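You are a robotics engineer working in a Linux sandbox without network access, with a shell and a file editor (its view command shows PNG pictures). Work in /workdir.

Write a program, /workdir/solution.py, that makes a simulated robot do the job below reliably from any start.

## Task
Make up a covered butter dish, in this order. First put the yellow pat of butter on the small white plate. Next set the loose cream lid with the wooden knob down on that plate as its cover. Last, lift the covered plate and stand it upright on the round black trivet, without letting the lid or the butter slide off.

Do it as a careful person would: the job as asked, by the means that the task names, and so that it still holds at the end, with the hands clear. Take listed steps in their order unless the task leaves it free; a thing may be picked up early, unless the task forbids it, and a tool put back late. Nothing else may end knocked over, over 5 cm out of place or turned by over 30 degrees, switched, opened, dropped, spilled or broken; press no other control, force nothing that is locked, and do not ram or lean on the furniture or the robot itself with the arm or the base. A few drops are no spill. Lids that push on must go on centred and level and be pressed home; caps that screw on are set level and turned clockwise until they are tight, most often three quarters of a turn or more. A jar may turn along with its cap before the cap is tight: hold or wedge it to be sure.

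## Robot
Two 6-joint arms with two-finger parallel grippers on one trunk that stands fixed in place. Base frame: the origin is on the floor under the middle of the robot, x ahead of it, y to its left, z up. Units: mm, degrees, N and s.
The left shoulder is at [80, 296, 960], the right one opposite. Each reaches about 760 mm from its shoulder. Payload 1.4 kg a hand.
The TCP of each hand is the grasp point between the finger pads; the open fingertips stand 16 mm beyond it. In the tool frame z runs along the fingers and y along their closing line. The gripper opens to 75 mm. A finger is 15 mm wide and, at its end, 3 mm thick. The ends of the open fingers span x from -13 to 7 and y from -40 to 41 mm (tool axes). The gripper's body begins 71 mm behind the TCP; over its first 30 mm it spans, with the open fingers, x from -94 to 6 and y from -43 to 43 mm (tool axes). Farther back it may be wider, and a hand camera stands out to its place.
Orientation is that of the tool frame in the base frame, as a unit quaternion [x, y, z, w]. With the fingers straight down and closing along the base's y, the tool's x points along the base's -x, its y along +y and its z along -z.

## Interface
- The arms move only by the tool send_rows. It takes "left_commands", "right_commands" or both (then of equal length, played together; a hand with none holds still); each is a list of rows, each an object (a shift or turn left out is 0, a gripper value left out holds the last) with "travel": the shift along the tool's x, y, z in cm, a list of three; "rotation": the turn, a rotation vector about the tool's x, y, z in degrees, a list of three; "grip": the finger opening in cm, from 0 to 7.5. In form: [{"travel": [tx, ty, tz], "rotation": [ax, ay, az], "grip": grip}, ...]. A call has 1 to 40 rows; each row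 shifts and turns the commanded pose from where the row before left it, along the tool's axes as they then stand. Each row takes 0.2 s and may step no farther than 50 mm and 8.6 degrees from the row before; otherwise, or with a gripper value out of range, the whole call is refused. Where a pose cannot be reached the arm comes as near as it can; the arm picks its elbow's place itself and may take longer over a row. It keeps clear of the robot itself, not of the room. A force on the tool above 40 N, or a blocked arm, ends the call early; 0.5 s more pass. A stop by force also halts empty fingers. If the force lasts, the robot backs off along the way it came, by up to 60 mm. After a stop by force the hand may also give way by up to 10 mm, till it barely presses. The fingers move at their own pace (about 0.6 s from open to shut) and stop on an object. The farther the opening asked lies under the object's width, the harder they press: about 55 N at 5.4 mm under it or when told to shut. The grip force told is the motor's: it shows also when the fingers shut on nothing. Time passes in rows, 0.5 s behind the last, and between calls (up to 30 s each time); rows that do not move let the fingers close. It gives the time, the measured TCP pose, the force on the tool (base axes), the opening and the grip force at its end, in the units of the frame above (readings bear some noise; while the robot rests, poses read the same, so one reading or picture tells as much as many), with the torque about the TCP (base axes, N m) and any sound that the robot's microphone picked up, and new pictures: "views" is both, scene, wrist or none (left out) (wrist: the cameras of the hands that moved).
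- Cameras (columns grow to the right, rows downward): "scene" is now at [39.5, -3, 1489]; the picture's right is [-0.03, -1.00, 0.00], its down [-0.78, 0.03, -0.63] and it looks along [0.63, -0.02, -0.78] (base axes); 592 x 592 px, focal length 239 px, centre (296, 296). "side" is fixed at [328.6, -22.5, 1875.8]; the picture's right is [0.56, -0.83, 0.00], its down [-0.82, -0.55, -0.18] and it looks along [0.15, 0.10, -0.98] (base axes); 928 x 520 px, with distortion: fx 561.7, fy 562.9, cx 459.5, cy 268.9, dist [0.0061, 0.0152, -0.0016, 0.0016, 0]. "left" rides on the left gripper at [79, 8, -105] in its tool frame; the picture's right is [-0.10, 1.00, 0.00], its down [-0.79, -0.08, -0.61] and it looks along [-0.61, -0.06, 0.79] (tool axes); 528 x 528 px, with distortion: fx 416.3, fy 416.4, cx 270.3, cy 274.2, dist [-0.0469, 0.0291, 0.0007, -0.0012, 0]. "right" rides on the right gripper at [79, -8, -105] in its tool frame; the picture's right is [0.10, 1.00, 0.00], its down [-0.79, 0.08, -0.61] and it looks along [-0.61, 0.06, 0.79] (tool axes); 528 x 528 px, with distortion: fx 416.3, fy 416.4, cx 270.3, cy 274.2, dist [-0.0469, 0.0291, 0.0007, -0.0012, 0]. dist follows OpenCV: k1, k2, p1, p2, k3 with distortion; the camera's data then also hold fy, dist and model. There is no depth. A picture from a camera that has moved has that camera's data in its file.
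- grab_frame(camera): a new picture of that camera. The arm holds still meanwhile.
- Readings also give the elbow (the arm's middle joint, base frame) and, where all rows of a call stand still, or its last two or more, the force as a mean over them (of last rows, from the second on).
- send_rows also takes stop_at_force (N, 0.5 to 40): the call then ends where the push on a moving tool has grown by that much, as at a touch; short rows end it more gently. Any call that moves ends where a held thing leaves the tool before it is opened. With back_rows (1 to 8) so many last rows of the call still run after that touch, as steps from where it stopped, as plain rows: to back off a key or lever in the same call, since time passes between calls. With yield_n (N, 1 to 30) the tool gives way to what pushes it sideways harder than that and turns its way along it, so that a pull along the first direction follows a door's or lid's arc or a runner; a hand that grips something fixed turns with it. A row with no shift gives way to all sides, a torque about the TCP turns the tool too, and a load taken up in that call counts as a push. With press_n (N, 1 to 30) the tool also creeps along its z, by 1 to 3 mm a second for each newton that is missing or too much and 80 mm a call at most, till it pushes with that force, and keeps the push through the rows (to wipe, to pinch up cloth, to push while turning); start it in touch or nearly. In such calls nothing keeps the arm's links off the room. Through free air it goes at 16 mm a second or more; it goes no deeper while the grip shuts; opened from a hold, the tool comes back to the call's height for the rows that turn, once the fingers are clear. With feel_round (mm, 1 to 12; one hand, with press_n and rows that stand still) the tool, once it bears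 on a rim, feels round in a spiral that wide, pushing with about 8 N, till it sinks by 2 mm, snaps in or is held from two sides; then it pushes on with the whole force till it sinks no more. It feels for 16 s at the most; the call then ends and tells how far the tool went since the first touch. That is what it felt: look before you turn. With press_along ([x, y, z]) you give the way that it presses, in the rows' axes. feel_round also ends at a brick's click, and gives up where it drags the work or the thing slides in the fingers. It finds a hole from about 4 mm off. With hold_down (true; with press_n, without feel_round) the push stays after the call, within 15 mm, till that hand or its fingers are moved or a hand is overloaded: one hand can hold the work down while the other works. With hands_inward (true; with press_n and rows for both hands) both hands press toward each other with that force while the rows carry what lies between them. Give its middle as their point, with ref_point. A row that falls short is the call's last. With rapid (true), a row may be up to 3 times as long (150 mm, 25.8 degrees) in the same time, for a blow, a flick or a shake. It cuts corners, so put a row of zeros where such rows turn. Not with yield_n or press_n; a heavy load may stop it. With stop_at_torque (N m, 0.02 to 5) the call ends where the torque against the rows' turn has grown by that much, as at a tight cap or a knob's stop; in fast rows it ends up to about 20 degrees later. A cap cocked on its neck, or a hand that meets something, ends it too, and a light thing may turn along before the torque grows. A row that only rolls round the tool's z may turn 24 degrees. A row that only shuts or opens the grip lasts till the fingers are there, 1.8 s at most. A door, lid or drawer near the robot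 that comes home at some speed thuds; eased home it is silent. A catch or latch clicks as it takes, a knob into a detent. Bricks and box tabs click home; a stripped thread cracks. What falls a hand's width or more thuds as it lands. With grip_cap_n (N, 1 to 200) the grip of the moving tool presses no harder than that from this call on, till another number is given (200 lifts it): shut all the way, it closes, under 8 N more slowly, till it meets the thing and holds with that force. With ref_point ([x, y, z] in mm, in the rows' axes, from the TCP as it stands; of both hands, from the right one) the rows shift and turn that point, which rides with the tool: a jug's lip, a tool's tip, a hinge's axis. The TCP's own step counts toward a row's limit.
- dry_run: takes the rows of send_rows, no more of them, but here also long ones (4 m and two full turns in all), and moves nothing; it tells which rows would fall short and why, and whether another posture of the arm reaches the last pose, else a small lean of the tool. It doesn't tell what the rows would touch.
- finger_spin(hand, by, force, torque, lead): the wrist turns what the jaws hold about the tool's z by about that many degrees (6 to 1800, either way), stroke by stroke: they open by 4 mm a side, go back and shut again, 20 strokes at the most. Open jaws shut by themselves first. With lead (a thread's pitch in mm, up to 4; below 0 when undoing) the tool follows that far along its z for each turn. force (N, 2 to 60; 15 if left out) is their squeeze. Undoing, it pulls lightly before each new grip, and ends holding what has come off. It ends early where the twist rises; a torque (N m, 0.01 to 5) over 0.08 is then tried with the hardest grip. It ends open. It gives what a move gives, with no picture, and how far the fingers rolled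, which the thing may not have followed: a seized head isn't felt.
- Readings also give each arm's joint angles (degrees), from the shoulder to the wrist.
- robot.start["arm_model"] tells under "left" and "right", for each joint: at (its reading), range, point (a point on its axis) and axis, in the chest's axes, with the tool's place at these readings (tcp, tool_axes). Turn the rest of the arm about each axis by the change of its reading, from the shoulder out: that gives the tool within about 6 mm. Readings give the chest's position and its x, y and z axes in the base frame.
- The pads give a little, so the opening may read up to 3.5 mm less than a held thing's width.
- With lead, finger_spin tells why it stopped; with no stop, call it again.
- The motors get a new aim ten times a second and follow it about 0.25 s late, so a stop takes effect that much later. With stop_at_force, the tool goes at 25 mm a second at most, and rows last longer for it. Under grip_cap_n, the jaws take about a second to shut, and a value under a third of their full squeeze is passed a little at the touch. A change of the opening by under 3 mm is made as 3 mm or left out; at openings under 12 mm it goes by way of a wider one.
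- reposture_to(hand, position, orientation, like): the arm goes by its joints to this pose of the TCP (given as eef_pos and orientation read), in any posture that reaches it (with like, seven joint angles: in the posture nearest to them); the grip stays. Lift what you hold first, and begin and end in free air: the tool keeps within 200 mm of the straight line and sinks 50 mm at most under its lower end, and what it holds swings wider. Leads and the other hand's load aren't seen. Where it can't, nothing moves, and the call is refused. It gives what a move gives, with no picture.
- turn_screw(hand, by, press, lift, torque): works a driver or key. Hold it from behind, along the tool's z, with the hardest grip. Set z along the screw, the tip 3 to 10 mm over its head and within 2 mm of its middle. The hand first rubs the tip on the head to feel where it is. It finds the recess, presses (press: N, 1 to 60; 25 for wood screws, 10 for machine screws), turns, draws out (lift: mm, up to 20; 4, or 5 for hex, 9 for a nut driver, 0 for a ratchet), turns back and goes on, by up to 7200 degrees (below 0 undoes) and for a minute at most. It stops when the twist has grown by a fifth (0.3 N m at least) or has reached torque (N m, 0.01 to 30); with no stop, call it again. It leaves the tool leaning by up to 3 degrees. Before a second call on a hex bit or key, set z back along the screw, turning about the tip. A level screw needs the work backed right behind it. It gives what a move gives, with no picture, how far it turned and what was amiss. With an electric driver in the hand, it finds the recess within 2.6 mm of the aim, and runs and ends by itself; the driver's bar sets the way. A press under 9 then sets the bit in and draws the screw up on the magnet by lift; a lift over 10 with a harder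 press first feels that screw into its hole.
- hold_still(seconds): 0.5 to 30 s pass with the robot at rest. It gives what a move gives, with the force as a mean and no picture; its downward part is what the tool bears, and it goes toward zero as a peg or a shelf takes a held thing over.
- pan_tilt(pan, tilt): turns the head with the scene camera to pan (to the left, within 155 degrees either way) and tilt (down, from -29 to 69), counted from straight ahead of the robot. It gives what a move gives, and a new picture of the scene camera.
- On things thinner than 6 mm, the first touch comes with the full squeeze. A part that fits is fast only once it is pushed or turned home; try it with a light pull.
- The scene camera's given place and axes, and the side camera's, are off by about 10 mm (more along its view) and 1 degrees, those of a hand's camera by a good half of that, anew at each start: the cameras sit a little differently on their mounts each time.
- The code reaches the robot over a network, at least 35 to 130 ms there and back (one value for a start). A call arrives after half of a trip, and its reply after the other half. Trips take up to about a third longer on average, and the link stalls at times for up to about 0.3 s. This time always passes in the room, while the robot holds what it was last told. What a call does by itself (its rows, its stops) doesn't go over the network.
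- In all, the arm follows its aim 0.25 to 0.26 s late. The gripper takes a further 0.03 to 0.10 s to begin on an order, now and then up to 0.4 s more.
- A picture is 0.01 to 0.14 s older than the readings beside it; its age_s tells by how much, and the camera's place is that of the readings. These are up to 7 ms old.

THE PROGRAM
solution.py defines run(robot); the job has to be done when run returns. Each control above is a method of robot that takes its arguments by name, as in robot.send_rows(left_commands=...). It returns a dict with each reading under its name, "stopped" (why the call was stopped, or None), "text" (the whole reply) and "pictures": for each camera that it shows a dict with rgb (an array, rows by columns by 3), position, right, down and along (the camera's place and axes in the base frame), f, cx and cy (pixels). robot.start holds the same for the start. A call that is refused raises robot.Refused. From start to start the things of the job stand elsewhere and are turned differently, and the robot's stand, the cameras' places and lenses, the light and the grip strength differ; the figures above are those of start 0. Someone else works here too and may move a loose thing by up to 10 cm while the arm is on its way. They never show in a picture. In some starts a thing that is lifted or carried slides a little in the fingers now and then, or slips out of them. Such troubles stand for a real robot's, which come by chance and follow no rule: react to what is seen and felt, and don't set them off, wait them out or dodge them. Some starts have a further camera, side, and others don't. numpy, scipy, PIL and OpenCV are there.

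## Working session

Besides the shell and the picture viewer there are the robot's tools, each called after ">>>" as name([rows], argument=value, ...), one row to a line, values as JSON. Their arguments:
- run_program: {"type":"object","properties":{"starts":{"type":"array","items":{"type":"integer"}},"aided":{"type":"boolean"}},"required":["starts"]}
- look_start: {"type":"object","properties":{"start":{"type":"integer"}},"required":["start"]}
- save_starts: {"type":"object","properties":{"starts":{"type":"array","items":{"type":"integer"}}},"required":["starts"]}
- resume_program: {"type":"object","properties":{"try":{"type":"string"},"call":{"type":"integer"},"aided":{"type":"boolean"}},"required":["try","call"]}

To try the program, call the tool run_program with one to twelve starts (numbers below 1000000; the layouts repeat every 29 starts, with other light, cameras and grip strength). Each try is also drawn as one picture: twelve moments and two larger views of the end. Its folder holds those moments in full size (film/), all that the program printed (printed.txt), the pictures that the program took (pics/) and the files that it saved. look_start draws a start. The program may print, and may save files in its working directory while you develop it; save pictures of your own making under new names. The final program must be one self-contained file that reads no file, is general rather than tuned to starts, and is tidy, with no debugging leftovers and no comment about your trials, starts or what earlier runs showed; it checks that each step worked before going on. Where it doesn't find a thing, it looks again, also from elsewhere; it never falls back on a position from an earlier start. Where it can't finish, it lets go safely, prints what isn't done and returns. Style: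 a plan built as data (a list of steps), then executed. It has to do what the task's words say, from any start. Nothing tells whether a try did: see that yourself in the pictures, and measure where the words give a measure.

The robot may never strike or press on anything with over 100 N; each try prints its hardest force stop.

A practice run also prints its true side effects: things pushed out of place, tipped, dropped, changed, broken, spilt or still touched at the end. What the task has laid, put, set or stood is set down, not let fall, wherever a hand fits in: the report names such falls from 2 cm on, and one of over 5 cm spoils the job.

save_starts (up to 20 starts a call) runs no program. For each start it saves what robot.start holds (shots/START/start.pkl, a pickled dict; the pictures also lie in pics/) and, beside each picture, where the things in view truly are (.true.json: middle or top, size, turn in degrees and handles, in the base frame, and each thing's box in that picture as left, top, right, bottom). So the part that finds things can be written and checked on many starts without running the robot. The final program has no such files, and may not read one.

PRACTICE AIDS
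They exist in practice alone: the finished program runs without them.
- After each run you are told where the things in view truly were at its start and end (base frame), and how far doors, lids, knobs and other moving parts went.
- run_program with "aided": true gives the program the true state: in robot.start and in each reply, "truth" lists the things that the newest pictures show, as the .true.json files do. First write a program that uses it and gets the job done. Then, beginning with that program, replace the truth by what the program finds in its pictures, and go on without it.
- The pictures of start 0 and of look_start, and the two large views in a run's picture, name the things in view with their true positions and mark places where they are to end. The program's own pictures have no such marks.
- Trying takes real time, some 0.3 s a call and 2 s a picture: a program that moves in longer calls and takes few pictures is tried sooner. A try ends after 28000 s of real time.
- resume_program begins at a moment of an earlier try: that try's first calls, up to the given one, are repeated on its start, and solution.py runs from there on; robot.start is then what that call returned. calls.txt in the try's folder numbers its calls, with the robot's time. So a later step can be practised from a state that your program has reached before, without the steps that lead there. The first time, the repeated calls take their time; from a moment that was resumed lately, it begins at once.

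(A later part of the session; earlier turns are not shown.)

```bash
cd /workdir/dev; ls; wc -l src/*; cat src/a_geo.py src/b_vision.py
```

```text
absc.py
base.py
bot.py
brief.sh
build.sh
dish.pkl
ds.py
e1.py
e2.py
e3.py
e4.py
ed.py
final_018.py
fits.pkl
fr.npy
fr.py
held.pkl
holds.pkl
jumps.py
kin.py
lag.py
lib.py
mont.py
mount.pkl
near.pkl
off.py
p1.py
p2.py
p3.py
p4.py
plate.pkl
r0.txt
r1.py
r1.txt
r2.py
r3.py
sd.py
show.py
sl.py
src
src_009
src_011
src_014
src_016
src_017
t1.py
t2.py
t3.py
t4.py
t5.py
tints.pkl
toy.py
toys.txt
toys2.txt
u1.py
u2.py
u3.py
u4.py
u5.py
v1.py
vis0.py
vis1.py
w1.py
w2.py
w3.py
w4.py
w5.py
w6.py
x1.py
x10.py
x2.py
x3.py
x3.txt
x4.py
x5.py
x6.py
x7.py
x8.py
x9.py
z1.py
  165 src/a_geo.py
  262 src/b_vision.py
  113 src/c_chart.py
  194 src/d_arm.py
   65 src/e_plan.py
  486 src/f_job.py
  104 src/z_debug.py
 1389 total
"""Make up a covered butter dish: butter on the plate, lid on the plate, plate on the trivet.

PLAN lists the steps and Job carries them out, looking over the counter after each one.
The things are found by fitting their outlines to the pictures of the head and hand cameras.
Every fit also corrects the arms' joint readings. Units are mm, degrees and N.
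"""
from collections import Counter
from dataclasses import dataclass, replace
from itertools import product
from typing import Callable, NamedTuple

import cv2
import numpy as np
from scipy.spatial.transform import Rotation

UP = np.array([0., 0., 1.])
SIDES = {'left': 1, 'right': -1}


class Setback(Exception):
    """A step did not go as planned and has to be begun again."""


# ---------------------------------------------------------------- geometry

def turn(vector):
    """The matrix of a rotation vector."""
    return cv2.Rodrigues(np.radians(np.asarray(vector, float)))[0]


def turn_vector(R):
    return Rotation.from_matrix(R).as_rotvec(degrees=True)


def norm(v):
    return np.linalg.norm(v, axis=-1)


def unit(v):
    return v / np.maximum(norm(v), 1e-9)[..., None]


def wrap(angle):
    return (angle + 180) % 360 - 180


def heading(v):
    return np.degrees(np.arctan2(v[1], v[0]))


def toward(yaw):
    return turn(yaw * UP)[:, 0]


def facing(yaw, lean, roll=0):
    """Tool axes with the fingers leaning from straight down toward the heading yaw."""
    return turn(yaw * UP) @ turn([0, -lean, 0]) @ np.diag([-1., 1., -1.]) @ turn(roll * UP)


class Pose(NamedTuple):
    p: np.ndarray
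    R: np.ndarray

    def __matmul__(self, other):
        return Pose(self.p + self.R @ other.p, self.R @ other.R)

    def inverse(self):
        return Pose(-self.R.T @ self.p, self.R.T)

    def apply(self, points):
        return np.asarray(points) @ self.R.T + self.p

    def raised(self, height):
        return Pose(self.p + height * UP, self.R)

    def backed(self, distance):
        return Pose(self.p - distance * self.R[:, 2], self.R)

    def nudged(self, step):
        return Pose(self.p + step[:3], turn(step[3:]) @ self.R)

    def minus(self, other):
        return np.r_[self.p - other.p, turn_vector(self.R @ other.R.T)]

    def tilt(self):
        return np.degrees(np.arccos(np.clip(self.R[2, 2], -1, 1)))

    def tipping(self):
        """The pose without its turn about its own axis."""
        return Pose(self.p, turn(self.tilt() * unit(np.cross(UP, self.R[:, 2]))))


def cheapest(choices):
    return min(choices, key=lambda choice: choice[0])


def upright(position, yaw=0):
    return Pose(np.asarray(position, float), turn(yaw * UP))


def apart(a, b):
    return norm((a.p - b.p)[:2])


class Kinematics:
    """One arm: base yaw, three pitch joints, wrist yaw and wrist roll."""

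    def __init__(self, start, side):
        model, used = start['arm_model'][side], [0, 1, 3, 4, 5, 6]
        chest = Pose(np.array(start['chest position']), np.array(start['chest axes']).T)
        self.at, self.limits = np.array(model['at'])[used], np.array(model['range'])[used]
        self.points = points = chest.apply(model['point'])[used]
        self.axes = axes = unit(np.array(model['axis'])[used] @ chest.R.T)
        self.tool = Pose(chest.apply(model['tcp']),
                         Rotation.from_matrix(chest.R @ np.array(model['tool_axes']).T).as_matrix())
        along = np.linalg.lstsq(np.c_[axes[4], -axes[5]], points[5] - points[4], rcond=None)[0]
        wrist = points[5] + along[1] * axes[5]
        self.wrist = self.tool.inverse().apply(wrist)
        self.base = points[0] * [1, 1, 0]
        self.shoulder = np.array([norm((points[1] - self.base)[:2]), points[1][2]])
        self.links = norm(np.diff([*points[1:4], wrist], axis=0))
        across = np.cross(UP, toward(self.bearing(wrist)))
        z = self.tool.R[:, 2]
        self.signs = np.sign(np.sum(axes * [UP, across, across, across, np.cross(z, across), z], 1))
        self.zero = self.at - self.signs * self.angles(self.tool)

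    def bearing(self, point):
        return heading(point - self.base)

    def angles(self, pose):
        """The joint angles for a tool pose, counted from an arm that points straight up."""
        wrist = pose.apply(self.wrist) - self.base
        out, (x, y, z) = unit(wrist * [1, 1, 0]), pose.R.T
        pitch = np.arctan2(z @ out, z[2])
        upper, fore, hand = self.links
        r, h = [wrist @ out, wrist[2]] - self.shoulder - hand * np.array([np.sin(pitch), np.cos(pitch)])
        elbow = np.arccos(np.clip((r ** 2 + h ** 2 - upper ** 2 - fore ** 2) / (2 * upper * fore), -1, 1))
        lift = np.arctan2(r, h) - np.arctan2(fore * np.sin(elbow), upper + fore * np.cos(elbow))
        under = np.cos(pitch) * out - np.sin(pitch) * UP
        rest = [lift, elbow, pitch - lift - elbow, np.arcsin(z[1] * out[0] - z[0] * out[1]),
                np.arctan2(-under @ y, under @ x)]
        return np.r_[heading(wrist), wrap(np.degrees(rest))]

    def solve(self, pose):
        return self.zero + self.signs * self.angles(pose)

    def margin(self, joints):
        """Degrees left to a stretched elbow, or three times those to a joint's limit if that is less."""
        elbow = self.signs[2] * (joints[2] - self.zero[2])
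        return min(elbow - 12, 3 * np.min(np.minimum(joints - self.limits[:, 0], self.limits[:, 1] - joints)))

    def chain(self, joints):
        """The tool's pose, and each joint's axis and a point on it."""
        link, axes, points = upright([0, 0, 0]), [], []
        for axis, point, angle in zip(self.axes, self.points, joints - self.at):
            axes.append(link.R @ axis)
            points.append(link.apply(point))
            R = turn(axis * angle)
            link = link @ Pose(point - R @ point, R)
        return link @ self.tool, np.array(axes), np.array(points)

    def pose(self, joints):
        return self.chain(joints)[0]


# ---------------------------------------------------------------- outlines in pictures

def rings(profile, count=72):
    """Points on a turned shape, from pairs of radius and height."""
    a = np.linspace(0, 2 * np.pi, count, endpoint=False)
    return np.concatenate([np.c_[r * np.cos(a), r * np.sin(a), np.full(count, z)] for r, z in profile])


def rounded_block(size, radius):
    corner = np.array(size) / 2 - radius + radius * unit(np.array(list(product((0, .5, 1), repeat=3))[1:]))
    return np.concatenate([corner * signs for signs in product((1, -1), repeat=3)]) + UP * size[2] / 2


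# How well a step in (brightness, yellowness, redness) from outside to inside fits an edge.
def pale(step):
    return np.maximum(step[..., 0], -0.5 * step[..., 0]) + 3 * step[..., 1]


def yellow(step):
    return step[..., 1]


def brown(step):
    return step[..., 1] + step[..., 2]


def dark(step):
    return -step[..., 0]


class Part(NamedTuple):
    """A convex part of a thing, in a frame at the middle of the thing's base."""
    cloud: np.ndarray
    contrast: Callable
    samples: int
    tints: tuple        # the least and the most that its colour differs from the colour around it
    motley: float = 1   # how uneven the yellowness around it may be


SHAPES = {
    'trivet': [Part(rings([(88, 13), (88.5, 18)]), dark, 80, ((-3, -.12, -.08), (-.12, .12, .08)))],
    'plate': [Part(rings([(79.5, 20.2), (69.4, 11.1), (40, 0)]), pale, 80, ((-.8, .02, -.05), (2, .25, .1)))],
    'lid': [Part(rings([(55.2, 1.3), (55, 16.6), (50.3, 21.6), (10, 27.5)]), pale, 70,
                 ((-.8, .01, -.05), (2, .35, .1))),
            Part(rings([(8.7, 36), (10.2, 37.4), (10.2, 40.6), (9.3, 43.2)], 24), brown, 20,
                 ((-1.5, .08, .05), (.2, .8, .4)))],
    'butter': [Part(rounded_block((45, 39.5, 22.9), 5), yellow, 60, ((-.9, .22, -.06), (.8, .8, .16)), .12)],
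}
# The corners of a shut finger's outline in the tool frame.
FINGER = np.array([[7.1, 20.7, -45.6], [6.9, 7.3, -13.2], [6.9, 2, 16], [3, 0, 16],
                   [-9.5, 0, 10.3], [-45.1, 0, -43]])


def cloud(shape):
    return np.concatenate([part.cloud for part in shape])


# Each thing's radius and height.
EXTENTS = {name: (norm(cloud(shape)[:, :2]).max(), cloud(shape)[:, 2].max()) for name, shape in SHAPES.items()}


def given_pose(picture):
    axes = np.c_[picture['right'], picture['down'], picture['along']]
    return Pose(np.array(picture['position'], float), Rotation.from_matrix(axes).as_matrix())


class Fit(NamedTuple):
    pose: Pose
    score: float        # the share of the outline that lies on edges
    merit: float        # the score, lessened for an unlikely pose
    covariance: np.ndarray
    width: float        # in pixels


class View:
    """A picture, the pose of its camera and the parts of it that are known to be hidden."""

    def __init__(self, picture, pose):
        self.pose = pose
        self.focal = np.array([picture['f'], picture.get('fy', picture['f'])])
        self.centre = np.array([picture['cx'], picture['cy']])
        self.distortion = picture.get('dist', np.zeros(5))
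        rgb = cv2.GaussianBlur(np.asarray(picture['rgb'], np.float32), (0, 0), 0.7)
        r, g, b = np.log(rgb + 20).transpose(2, 0, 1)
        self.colours = np.dstack([(r + g + b) / 3, (r + g) / 2 - b, r - g])
        self.size, self.glare = np.array(r.shape[::-1]), rgb.min(2) > 243
        self.hidden, self.sought = np.zeros(r.shape, np.uint8), set()

    def lens(self, points):
        """The pixels of points that are given in the camera's frame."""
        x, y = np.moveaxis(np.clip(points[..., :2] / np.maximum(points[..., 2:], 1), -3, 3), -1, 0)
        k1, k2, p1, p2, k3 = self.distortion
        r = x * x + y * y
        gain = 1 + r * (k1 + r * (k2 + r * k3))
        return np.stack([x * gain + 2 * p1 * x * y + p2 * (r + 2 * x * x),
                         y * gain + p1 * (r + 2 * y * y) + 2 * p2 * x * y], -1) * self.focal + self.centre

    def project(self, points):
        return self.lens((points - self.pose.p) @ self.pose.R)

    def width(self, shape, pose):
        return np.ptp(self.project(pose.apply(shape[0].cloud)), axis=0).max()

    def hide(self, points, margin=3):
        hull = cv2.convexHull(self.project(points).round().astype(np.int32))
        cv2.fillPoly(self.hidden, [hull], 1)
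        cv2.polylines(self.hidden, [hull], True, 1, 2 * margin)

    def under(self, mask, pixels):
        column, row = np.moveaxis(np.clip(pixels, 0, self.size - 1).astype(int), -1, 0)
        return mask[row, column] > 0

    def shows(self, pixels):
        return np.all((pixels > 3) & (pixels < self.size - 4), -1) & ~self.under(self.hidden, pixels)

    def sample(self, pixels, colours=None):
        grid = pixels.reshape(len(pixels), -1, 2).astype(np.float32)
        values = cv2.remap(self.colours if colours is None else colours, grid[..., 0], grid[..., 1],
                           cv2.INTER_LINEAR, borderMode=cv2.BORDER_REPLICATE)
        return values.reshape(*pixels.shape[:-1], 3)

    def edges(self, pixels, normals, reach, contrast):
        """The best edge within reach along each normal, and a weight from 0 to 1 for it."""
        steps, sideways = np.arange(-reach - 2., reach + 3), np.arange(-2., 3)
        strips = (pixels[:, None, None] + steps[:, None, None] * normals[:, None, None]
                  + sideways[:, None] * (normals[:, ::-1] * [-1, 1])[:, None, None])
        profile = self.sample(strips).mean(2)
        strength = contrast(profile[:, :-2] - profile[:, 2:])
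        before, here, after, steps = strength[:, :-2], strength[:, 1:-1], strength[:, 2:], steps[2:-2]
        peaks = np.where((here >= before) & (here > after) & (here > 0), here, 0)
        best = np.arange(len(pixels)), np.argmax(peaks * np.exp(-0.5 * (steps / (0.8 * reach + 1)) ** 2), 1)
        between = 0.5 * (before - after) / np.minimum(before - 2 * here + after, -1e-6)
        offsets = steps[best[1]] + np.clip(between[best], -.5, .5)
        return pixels + offsets[:, None] * normals, peaks[best] / (peaks[best] + 0.03)

    def outline(self, part, pose, count):
        """Points of a part that lie on its outline, and the outward normals there."""
        pixels = self.project(pose.apply(part.cloud)).astype(np.float32)
        hull = cv2.convexHull(pixels, returnPoints=False, clockwise=False).ravel()
        hull = np.r_[hull, hull[0]]
        sides = np.diff(pixels[hull], axis=0)
        ends = np.r_[0, np.cumsum(norm(sides) + 1e-6)]
        place = np.interp((np.arange(count) + .5) * ends[-1] / count, ends, np.arange(len(ends)))
        side, share = place.astype(int), place[:, None] % 1
        points = part.cloud[hull[side]] * (1 - share) + part.cloud[hull[side + 1]] * share
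        return points, unit(sides[side, ::-1] * [1, -1])

    def outlines(self, shape, pose, share=1.):
        """Each part with what the later parts leave uncovered of its outline."""
        covers = []
        for part in reversed(shape):
            points, normals = self.outline(part, pose, int(share * part.samples))
            pixels = self.project(pose.apply(points))
            free = np.ones(len(points), bool)
            for border, outward in covers:
                free &= np.max(np.sum((pixels[:, None] - border) * outward, 2), 1) > 1
            covers.append((pixels, normals))
            if free.any():
                yield part, points[free], normals[free]

    def refine(self, shape, pose, expected, spread, reaches):
        """Draw an outline onto the edges nearby; spread is the covariance about the expected pose."""
        prior = np.linalg.inv(spread)
        for reach in reaches:
            found = []
            for part, points, normals in self.outlines(shape, pose):
                pixels = self.project(pose.apply(points))
                found.append((points, normals, self.shows(pixels), self.under(self.glare, pixels - 2 * normals),
                              *self.edges(pixels, normals, reach, part.contrast)))
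            points, normals, shown, glaring, edges, weights = map(np.concatenate, zip(*found))
            weights = weights * shown
            for _ in range(3):
                placed = pose.apply(points)
                pixels = self.project(placed + np.r_[np.zeros((1, 3)), 0.1 * np.eye(3)][:, None])
                miss = np.sum((pixels[0] - edges) * normals, 1)
                slope = 10 * np.sum((pixels[1:] - pixels[0]) * normals, 2).T
                J = np.c_[slope, np.radians(np.cross(placed - pose.p, slope))]
                weighted = J.T * (weights / (1 + (miss / (0.3 * reach)) ** 2)) ** 2
                information = weighted @ J + prior
                pose = pose.nudged(-np.linalg.solve(information, weighted @ miss + prior @ pose.minus(expected)))
        # An edge that is lost in glare does not count against the fit.
        matches, offset = weights * np.exp(-0.5 * (miss / 0.9) ** 2), pose.minus(expected)
        score = matches.sum() / max(np.where(glaring, np.minimum(matches / 0.7, 1), shown).sum(), 0.4 * len(shown))
        merit = score - 0.006 * offset @ prior @ offset
        return Fit(pose, score, merit, np.linalg.inv(information), self.width(shape, pose))

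    def tint(self, part, pose):
        """The colour inside a part's outline less that around it, and how uneven the latter is."""
        pixels = self.project(pose.apply(self.outline(part, pose, part.samples)[0]))
        middle = pixels.mean(0)
        inside, around = (np.concatenate([middle + scale * (pixels - middle) for scale in scales])
                          for scales in ((.6, .75), (1.3, 1.5)))
        inside, around = inside[self.shows(inside)], around[self.shows(around)]
        if min(len(inside), len(around)) < 9:
            return np.mean(part.tints, 0), 0
        tinted = ~self.under(self.glare, inside)
        inside, around = self.sample(inside[tinted] if tinted.mean() > 0.3 else inside), self.sample(around)
        ground = np.median(around, 0)
        return np.median(inside, 0) - ground, np.percentile(np.abs(around - ground)[:, 1], 75)

    def coloured_like(self, shape, pose):
        tints = [(part, *self.tint(part, pose)) for part in shape]
        return all(np.all(np.clip(tint, *part.tints) == tint) and motley < part.motley for part, tint, motley in tints)

    def search(self, shape, seeds, spread, tries=4000, keep=6):
        """Fits of a shape near any of the seed poses, the best first."""
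        gap = float(np.clip(self.width(shape, seeds[len(seeds) // 2]) / 25, 1.5, 8))
        blurred = cv2.GaussianBlur(self.colours, (0, 0), gap / 3)
        steps = np.random.default_rng(0).normal(size=(max(tries // len(seeds), 150), 6))
        steps[0] = 0
        steps = steps @ np.linalg.cholesky(spread).T
        turns = Rotation.from_rotvec(steps[:, 3:], degrees=True).as_matrix()
        hits = []
        for seed in seeds:
            scores = 0
            for part, points, normals in self.outlines(shape, seed, 0.5):
                pixels = self.project(points @ (turns @ seed.R).transpose(0, 2, 1) + seed.p + steps[:, None, :3])
                step = part.contrast(self.sample(pixels - gap * normals, blurred)
                                     - self.sample(pixels + gap * normals, blurred))
                shown = self.shows(pixels)
                scores += np.sum(shown * step / (np.abs(step) + 0.1), 1) / np.maximum(shown.sum(1), len(points) / 2)
            hits += [(scores[i], seed.nudged(steps[i]), seed) for i in np.argsort(-scores)[:keep // len(seeds) + 1]]
        hits.sort(key=lambda hit: -hit[0])
        reaches = [max(2, round(gap * share)) for share in (1.8, 1.2, .8, .5, .3, .2)]
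        fits = [self.refine(shape, pose, seed, spread, reaches) for _, pose, seed in hits[:keep]]
        fits.append(self.refine(shape, seeds[0], seeds[0], spread, (3, 2, 2)))
        return sorted(fits, key=lambda fit: -fit.merit)


def fingers(opening, corners=FINGER):
    return [(corners + [0, opening / 2, 0]) * [1, sign, 1] for sign in (1, -1)]


def fit_mount(view, nominal, opening):
    """A hand camera's pose in the tool frame, from the outlines of the fingers, and the fit's score."""
    points, ahead = [], []
    for sign, corners in zip((1, -1), fingers(opening)):
        for a, b, count in zip(corners, corners[1:], (8, 8, 1, 4, 10)):
            points.extend(np.linspace(a, b, count + 2)[1:-1])
            ahead.extend([sign * unit(b - a)] * count)
    points = np.array(points)

    def project(mount, shift=0):
        return view.lens((points + shift - mount.p) @ mount.R)

    normals = unit(project(nominal, np.array(ahead)) - project(nominal))[:, ::-1] * [-1, 1]
    shifts = np.array(list(product(range(-15, 16), range(-14, 15), range(-16, 17, 2)))) @ nominal.R.T
    pixels = project(nominal, -shifts[:, None])
    step = dark(view.sample(pixels - 3 * normals) - view.sample(pixels + 3 * normals))
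    mount = Pose(nominal.p + shifts[np.clip(step, 0, 0.5).sum(1).argmax()], nominal.R)
    prior = np.diag(np.repeat([8., 0.9], 3) ** -2)
    for reach in (8, 6, 4, 3, 2, 2):
        edges, weights = view.edges(project(mount), normals, reach, dark)
        for _ in range(3):
            miss = np.sum((project(mount) - edges) * normals, 1)
            J = np.array([np.sum((project(mount.nudged(nudge)) - project(mount)) * normals, 1) * 20
                          for nudge in 0.05 * np.eye(6)]).T
            weighted = J.T * (2 * weights / (1 + (miss / (0.3 * reach)) ** 2)) ** 2
            mount = mount.nudged(-np.linalg.solve(weighted @ J + prior, weighted @ miss + prior @ mount.minus(nominal)))
    return mount, np.mean(weights * np.exp(-0.5 * (miss / 0.7) ** 2))
```

```bash
cd /workdir/dev; cat src/c_chart.py src/d_arm.py
```

```text
# ---------------------------------------------------------------- where things are

# What a thing may rest on: the support, how near its middle, and how far over its base.
RESTS = {'butter': ('plate', 60, 6), 'lid': ('plate', 70, 13.6), 'plate': ('trivet', 70, 18)}


class Chart:
    """A Kalman filter over the errors of joints and head camera, the counter's height and the things' places."""

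    SLOTS = {'left': slice(0, 6), 'right': slice(6, 12), 'scene': slice(12, 18),
             **{name: slice(19 + 2 * i, 21 + 2 * i) for i, name in enumerate(SHAPES)}}
    COUNTER = 18
    STANDARD_HEIGHT = 910   # of a kitchen counter; the pictures correct it

    def __init__(self):
        self.state = np.r_[np.zeros(18), self.STANDARD_HEIGHT, np.zeros(8)]
        self.covariance = np.diag(np.r_[[2.2] * 12, 7, 7, 14, [.8] * 3, 8, [500] * 8] ** 2)
        self.yaws, self.askew = {}, {}

    def __getitem__(self, slot):
        return self.state[self.SLOTS[slot]]

    def __contains__(self, name):
        return name in self.yaws

    @property
    def counter(self):
        return self.state[self.COUNTER]

    def resting(self, name, place, yaw=0):
        """The pose that a thing has when it rests at this place."""
        support, within, rise = RESTS.get(name, (None, 0, 0))
        stacked = support in self and norm(place - self[support]) < within
        return upright([*place, self.pose(support).p[2] + rise if stacked else self.counter], yaw)

    def pose(self, name):
        return self.askew.get(name) or self.resting(name, self[name], self.yaws[name])

    def gap(self, a, b):
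        return norm(self[a] - self[b]) if a in self and b in self else np.inf

    def put(self, name, pose, doubt):
        slot = self.SLOTS[name]
        self.state[slot], self.yaws[name] = pose.p[:2], heading(pose.R[:, 0])
        self.covariance[slot], self.covariance[:, slot] = 0, 0
        self.loosen(name, [doubt ** 2] * 2)
        self.askew.pop(name, None)

    def forget(self, name):
        self.yaws.pop(name, None)

    def loosen(self, slot, variances):
        self.covariance[self.SLOTS[slot], self.SLOTS[slot]] += np.diag(variances)

    def correct(self, H, miss, noise):
        """Take in a measurement, unless it is too far off to be believed."""
        spread = H @ self.covariance @ H.T + noise
        if miss @ np.linalg.solve(spread, miss) > 30:
            return False
        gain = np.linalg.solve(spread, H @ self.covariance).T
        self.state += gain @ miss
        self.covariance -= gain @ spread @ gain.T
        return True

    def jacobian(self, eye, name, point):
        """How the pose in which a camera sees a resting thing depends on the state."""
        H = np.zeros((6, len(self.state)))
        H[:, self.SLOTS[eye.name]] = -eye.motions(point)
        H[2, self.COUNTER] = 1
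        if name:
            H[:2, self.SLOTS[name]] = np.eye(2)
        return H

    def spread(self, eye, name, point):
        """The covariance of the pose in which a camera is expected to see a thing."""
        H = self.jacobian(eye, name, point)
        return H @ self.covariance @ H.T

    @staticmethod
    def noise(eye, fit):
        ray = fit.pose.p - eye.camera.p
        noise = 0.5 * fit.covariance + np.diag([.5, .5, .7, *[.2 + 25 / fit.width] * 3]) ** 2
        noise[:3, :3] += np.outer(ray, ray) * (0.8 / fit.width) ** 2
        return noise

    def note(self, eye, name, fit):
        """Take in a sighting: of a thing where it was, of a moved thing, or of one that lies askew."""
        H, noise = self.jacobian(eye, name, fit.pose.p)[:5], self.noise(eye, fit)[:5, :5]
        for moved in (False, True):
            if moved or name not in self:
                self.put(name, fit.pose, 100)
            self.loosen(name, [1, 1])
            expected = self.resting(name, self[name])
            miss = np.r_[fit.pose.p - expected.p, np.degrees(np.cross(UP, fit.pose.R[:, 2]))[:2]]
            if self.correct(H, miss, noise):
                self.yaws[name] = heading(fit.pose.R[:, 0])
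                self.askew.pop(name, None)
                return
        self.askew[name] = fit.pose

    def note_held(self, eye, arm, expected, fit):
        """Take in a sighting of what another arm holds."""
        H = np.zeros((3, len(self.state)))
        H[:, self.SLOTS[arm.name]] = arm.motions(expected.p)[:3]
        H[:, self.SLOTS[eye.name]] = -eye.motions(expected.p)[:3]
        self.correct(H, fit.pose.p - expected.p, 2 * self.noise(eye, fit)[:3, :3] + np.eye(3))


def swings(axes, pivots, point):
    """The shift and turn at a point for one degree about each axis."""
    return np.r_[np.radians(np.cross(axes, point - pivots)).T, axes.T]


# ---------------------------------------------------------------- head and arms

class Head:
    """The scene camera on its pan and tilt joints."""

    name = 'scene'

    def __init__(self, robot, chart):
        self.robot, self.chart = robot, chart
        self.given = given_pose(robot.start['pictures'][self.name])

    @property
    def camera(self):
        error = self.chart[self.name]
        return self.given @ Pose(error[:3], turn(error[3:]))

    def look(self, pan, tilt):
        picture = self.robot.pan_tilt(pan=pan, tilt=tilt)['pictures'][self.name]
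        self.chart.loosen(self.name, [.2] * 3 + [.003] * 3)
        self.given = given_pose(picture)
        return View(picture, self.camera)

    def motions(self, point):
        """How a point that rides with the camera moves with each of its charted errors."""
        axes = self.given.R
        return np.c_[np.r_[axes, np.zeros((3, 3))], swings(axes.T, self.given.p, point)]


class Arm:
    """An arm with its hand camera. Poses are true ones: the readings corrected by the chart."""

    FRICTION = np.array([.1, .03, .35, .25, .1, .15])   # degrees that a joint trails its aim
    DRAG = np.array([0, .15, 0, 0, 0, 0])               # further degrees per N m of the hand's weight
    GIVE = np.array([0, .4, .8, 4.5, 4.5, 4.5])         # degrees per N m of load, shown in the readings
    SAG = np.array([0, 0, 0, .9, .9, .9])               # degrees per N m, not shown in the readings
    HAND = 1, np.array([-44, 0, -130])                  # a mass and its centre in the tool frame
    EMPTY = 0, np.zeros(3)

    def __init__(self, robot, chart, name):
        self.robot, self.chart, self.name = robot, chart, name
        self.kinematics = Kinematics(robot.start, name)
        self.slack, self.lead, self.load = np.zeros(6), np.zeros(6), self.EMPTY
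        self.read(robot.start)
        self.nominal = self.reading.inverse() @ given_pose(robot.start['pictures'][name])
        self.mount, self.mount_score, self.looked_from = self.nominal, 0, self.joints
        # The joints' errors mostly cancel at the fingertips.
        H = np.zeros((3, len(chart.state)))
        H[:, chart.SLOTS[name]] = self.motions(self.pose.p)[:3]
        chart.correct(H, np.zeros(3), 10 ** 2 * np.eye(3))

    def read(self, reply):
        self.reading = Pose(np.array(reply[f'{self.name}_eef_pos'], float),
                            Rotation.from_quat(reply[f'{self.name}_orientation']).as_matrix())
        self.joints = self.kinematics.solve(self.reading)
        self.opening = reply[f'{self.name}_opening']

    def torques(self, joints, *loads):
        tool, axes, pivots = self.kinematics.chain(joints)
        moments = sum(np.cross(tool.apply(centre) - pivots, -0.00981 * mass * UP) for mass, centre in loads)
        return np.sum(axes * moments, 1)

    def error(self, joints):
        """True less read joint angles: the charted errors, and the wrist's sag under hand and load."""
        return self.chart[self.name] + self.SAG * self.torques(joints, self.HAND, self.load)

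    @property
    def pose(self):
        return self.kinematics.pose(self.joints + self.error(self.joints))

    @property
    def camera(self):
        return self.pose @ self.mount

    def motions(self, point):
        """How a point that rides with the hand moves with each joint."""
        return swings(*self.kinematics.chain(self.joints)[1:], point)

    def joints_for(self, pose):
        joints = self.kinematics.solve(pose)
        return joints - self.error(joints)

    def margin(self, pose):
        joints = self.kinematics.solve(pose)
        return min(self.kinematics.margin(joints), self.kinematics.margin(joints - self.chart[self.name]))

    def send(self, rows, **options):
        reply = self.robot.send_rows(**{f'{self.name}_commands': rows}, **options)
        self.read(reply)
        if reply['stopped']:
            self.slack = self.lead = np.zeros(6)
            raise Setback(f'the {self.name} arm was stopped: {reply["stopped"]}')

    def grip(self, opening, squeeze=None):
        options = {'grip_cap_n': squeeze} if squeeze else {}
        self.send([{'grip': opening / 10}] + [{}] * (6 if squeeze else 1), **options)

    def between(self, start, goal, share):
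        """A pose on the way to a goal; the way swings round the arm's base."""
        base, bearing = self.kinematics.base, self.kinematics.bearing
        swing = wrap(bearing(goal.p) - bearing(start.p))

        def swung(pose, angle):
            return upright(base, angle) @ Pose(pose.p - base, pose.R)

        return swung(start.nudged(share * swung(goal, -swing).minus(start)), share * swing)

    def way(self, goal, pace):
        """Joint angles, row by row, that ease from here to a goal by at most pace mm a row."""
        start = self.pose
        change = np.abs(self.GIVE * self.torques(self.joints, self.load) + self.lead).max()
        for count in range(1 + int(change), 200):
            shares = np.linspace(0, 1, count + 1)
            shares = shares - 0.5 * np.sin(2 * np.pi * shares) / (2 * np.pi)
            poses = [self.between(start, goal, share) for share in shares]
            way = np.array([self.joints_for(pose) for pose in poses])
            if min(map(self.margin, poses)) < min(0, self.margin(start)):
                way = way[0] + shares[:, None] * (way[-1] - way[0])
                poses = [self.kinematics.pose(joints) for joints in way]
            steps = np.array([b.minus(a) for a, b in zip(poses, poses[1:])])
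            if max(norm(steps[:, :3]).max(), 6 * norm(steps[:, 3:]).max()) < pace:
                break
        return way - way[0] + self.joints

    def move(self, goal, pace=35):
        """Go toward a pose as far as the arm reaches, leading each joint by its friction and its load."""
        start = self.pose
        stops = (self.between(start, goal, share) for share in np.linspace(1, 0, 20, endpoint=False))
        goal = next((pose for pose in stops if self.margin(pose) > min(0, self.margin(start))), start)
        way = self.way(goal, pace)
        for first in range(0, len(way) - 1, 40):
            leg = way[first:first + 41]
            slack, aims = self.slack, [leg[0] + self.slack + self.lead]
            for before, after in zip(leg, leg[1:]):
                friction = self.FRICTION + self.DRAG * np.abs(self.torques(after, self.HAND))
                slack = np.clip(slack + 3 * (after - before), -friction, friction)
                self.lead = self.lead + np.clip(-self.GIVE * self.torques(after, self.load) - self.lead, -1.5, 1.5)
                aims.append(after + slack + self.lead)
            poses = [self.kinematics.pose(aim) for aim in aims]
            steps = [a.inverse() @ b for a, b in zip(poses, poses[1:])]
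            self.send([{'travel': (step.p / 10).tolist(), 'rotation': turn_vector(step.R).tolist()} for step in steps])
            self.slack = np.clip(aims[-1] - self.lead - self.joints, -friction, friction)

    def settle(self, goal, within, pace=12, tries=5):
        """Go to a pose and correct until the hand is within so many mm of it."""
        for _ in range(tries):
            miss = goal.minus(self.pose)
            if max(norm(miss[:3]), norm(miss[3:])) < within:
                break
            self.move(goal, pace)

    def set_down(self, goal):
        """Lower a load gently to a pose, and hand its weight over."""
        self.settle(goal.raised(6), 2, 4, tries=3)
        self.load = self.EMPTY
        self.move(goal.raised(-1), 3)

    def look(self):
        """A picture of the hand camera, with the hand's own parts marked as hidden."""
        picture = self.robot.grab_frame(camera=self.name)['pictures'][self.name]
        view = View(picture, None)
        if self.load is self.EMPTY and self.opening > 35 and self.mount_score < 0.7:
            mount, score = fit_mount(view, self.nominal, self.opening)
            if score > self.mount_score:
                self.mount, self.mount_score = mount, score
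        self.chart.loosen(self.name, 0.002 * np.abs(self.joints - self.looked_from) + 0.003)
        self.looked_from, tool = self.joints, self.pose
        view.pose = self.camera
        for finger in fingers(self.opening, np.r_[FINGER, [[-70, 0, -75], [7, 30, -65]]]):
            view.hide(tool.apply(finger))
        view.hidden[int(view.project(tool.apply([7, 0, -60]))[1]):] = 1
        return view

    def park(self):
        """Up, then out to the side, clear of the counter and of the head camera's sight."""
        sign = SIDES[self.name]
        goal = Pose(self.kinematics.base + 240 * toward(42 * sign) + 1030 * UP, facing(40 * sign, 15))
        if norm(goal.p - self.pose.p) > 40:
            rise = self.chart.counter + 95 - self.pose.p[2]
            if rise > 10:
                self.move(self.pose.raised(rise))
            self.move(goal)

    def face(self, point, source):
        """Look at a point from near the arm's base, clear of the other arm's way there from a source."""
        base, posts = self.kinematics.base, []
        lanes = np.linspace(base * [1, -1, 0], [point, source], 12)
        for height, radius, aside in product((1110, 1060), (260, 210), range(10, 60, 10)):
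            place = base + radius * toward(self.kinematics.bearing(point) + aside * SIDES[self.name]) + height * UP
            lean = np.degrees(np.arctan2(norm((point - place)[:2]) + 120, height - 880)) - 16
            post, room = Pose(place, facing(heading(point - place), lean)), norm((lanes - place)[..., :2]).min()
            posts.append((10 * max(15 - self.margin(post), 0) + max(280 - room, 0), post))
        self.move(cheapest(posts)[1])
```

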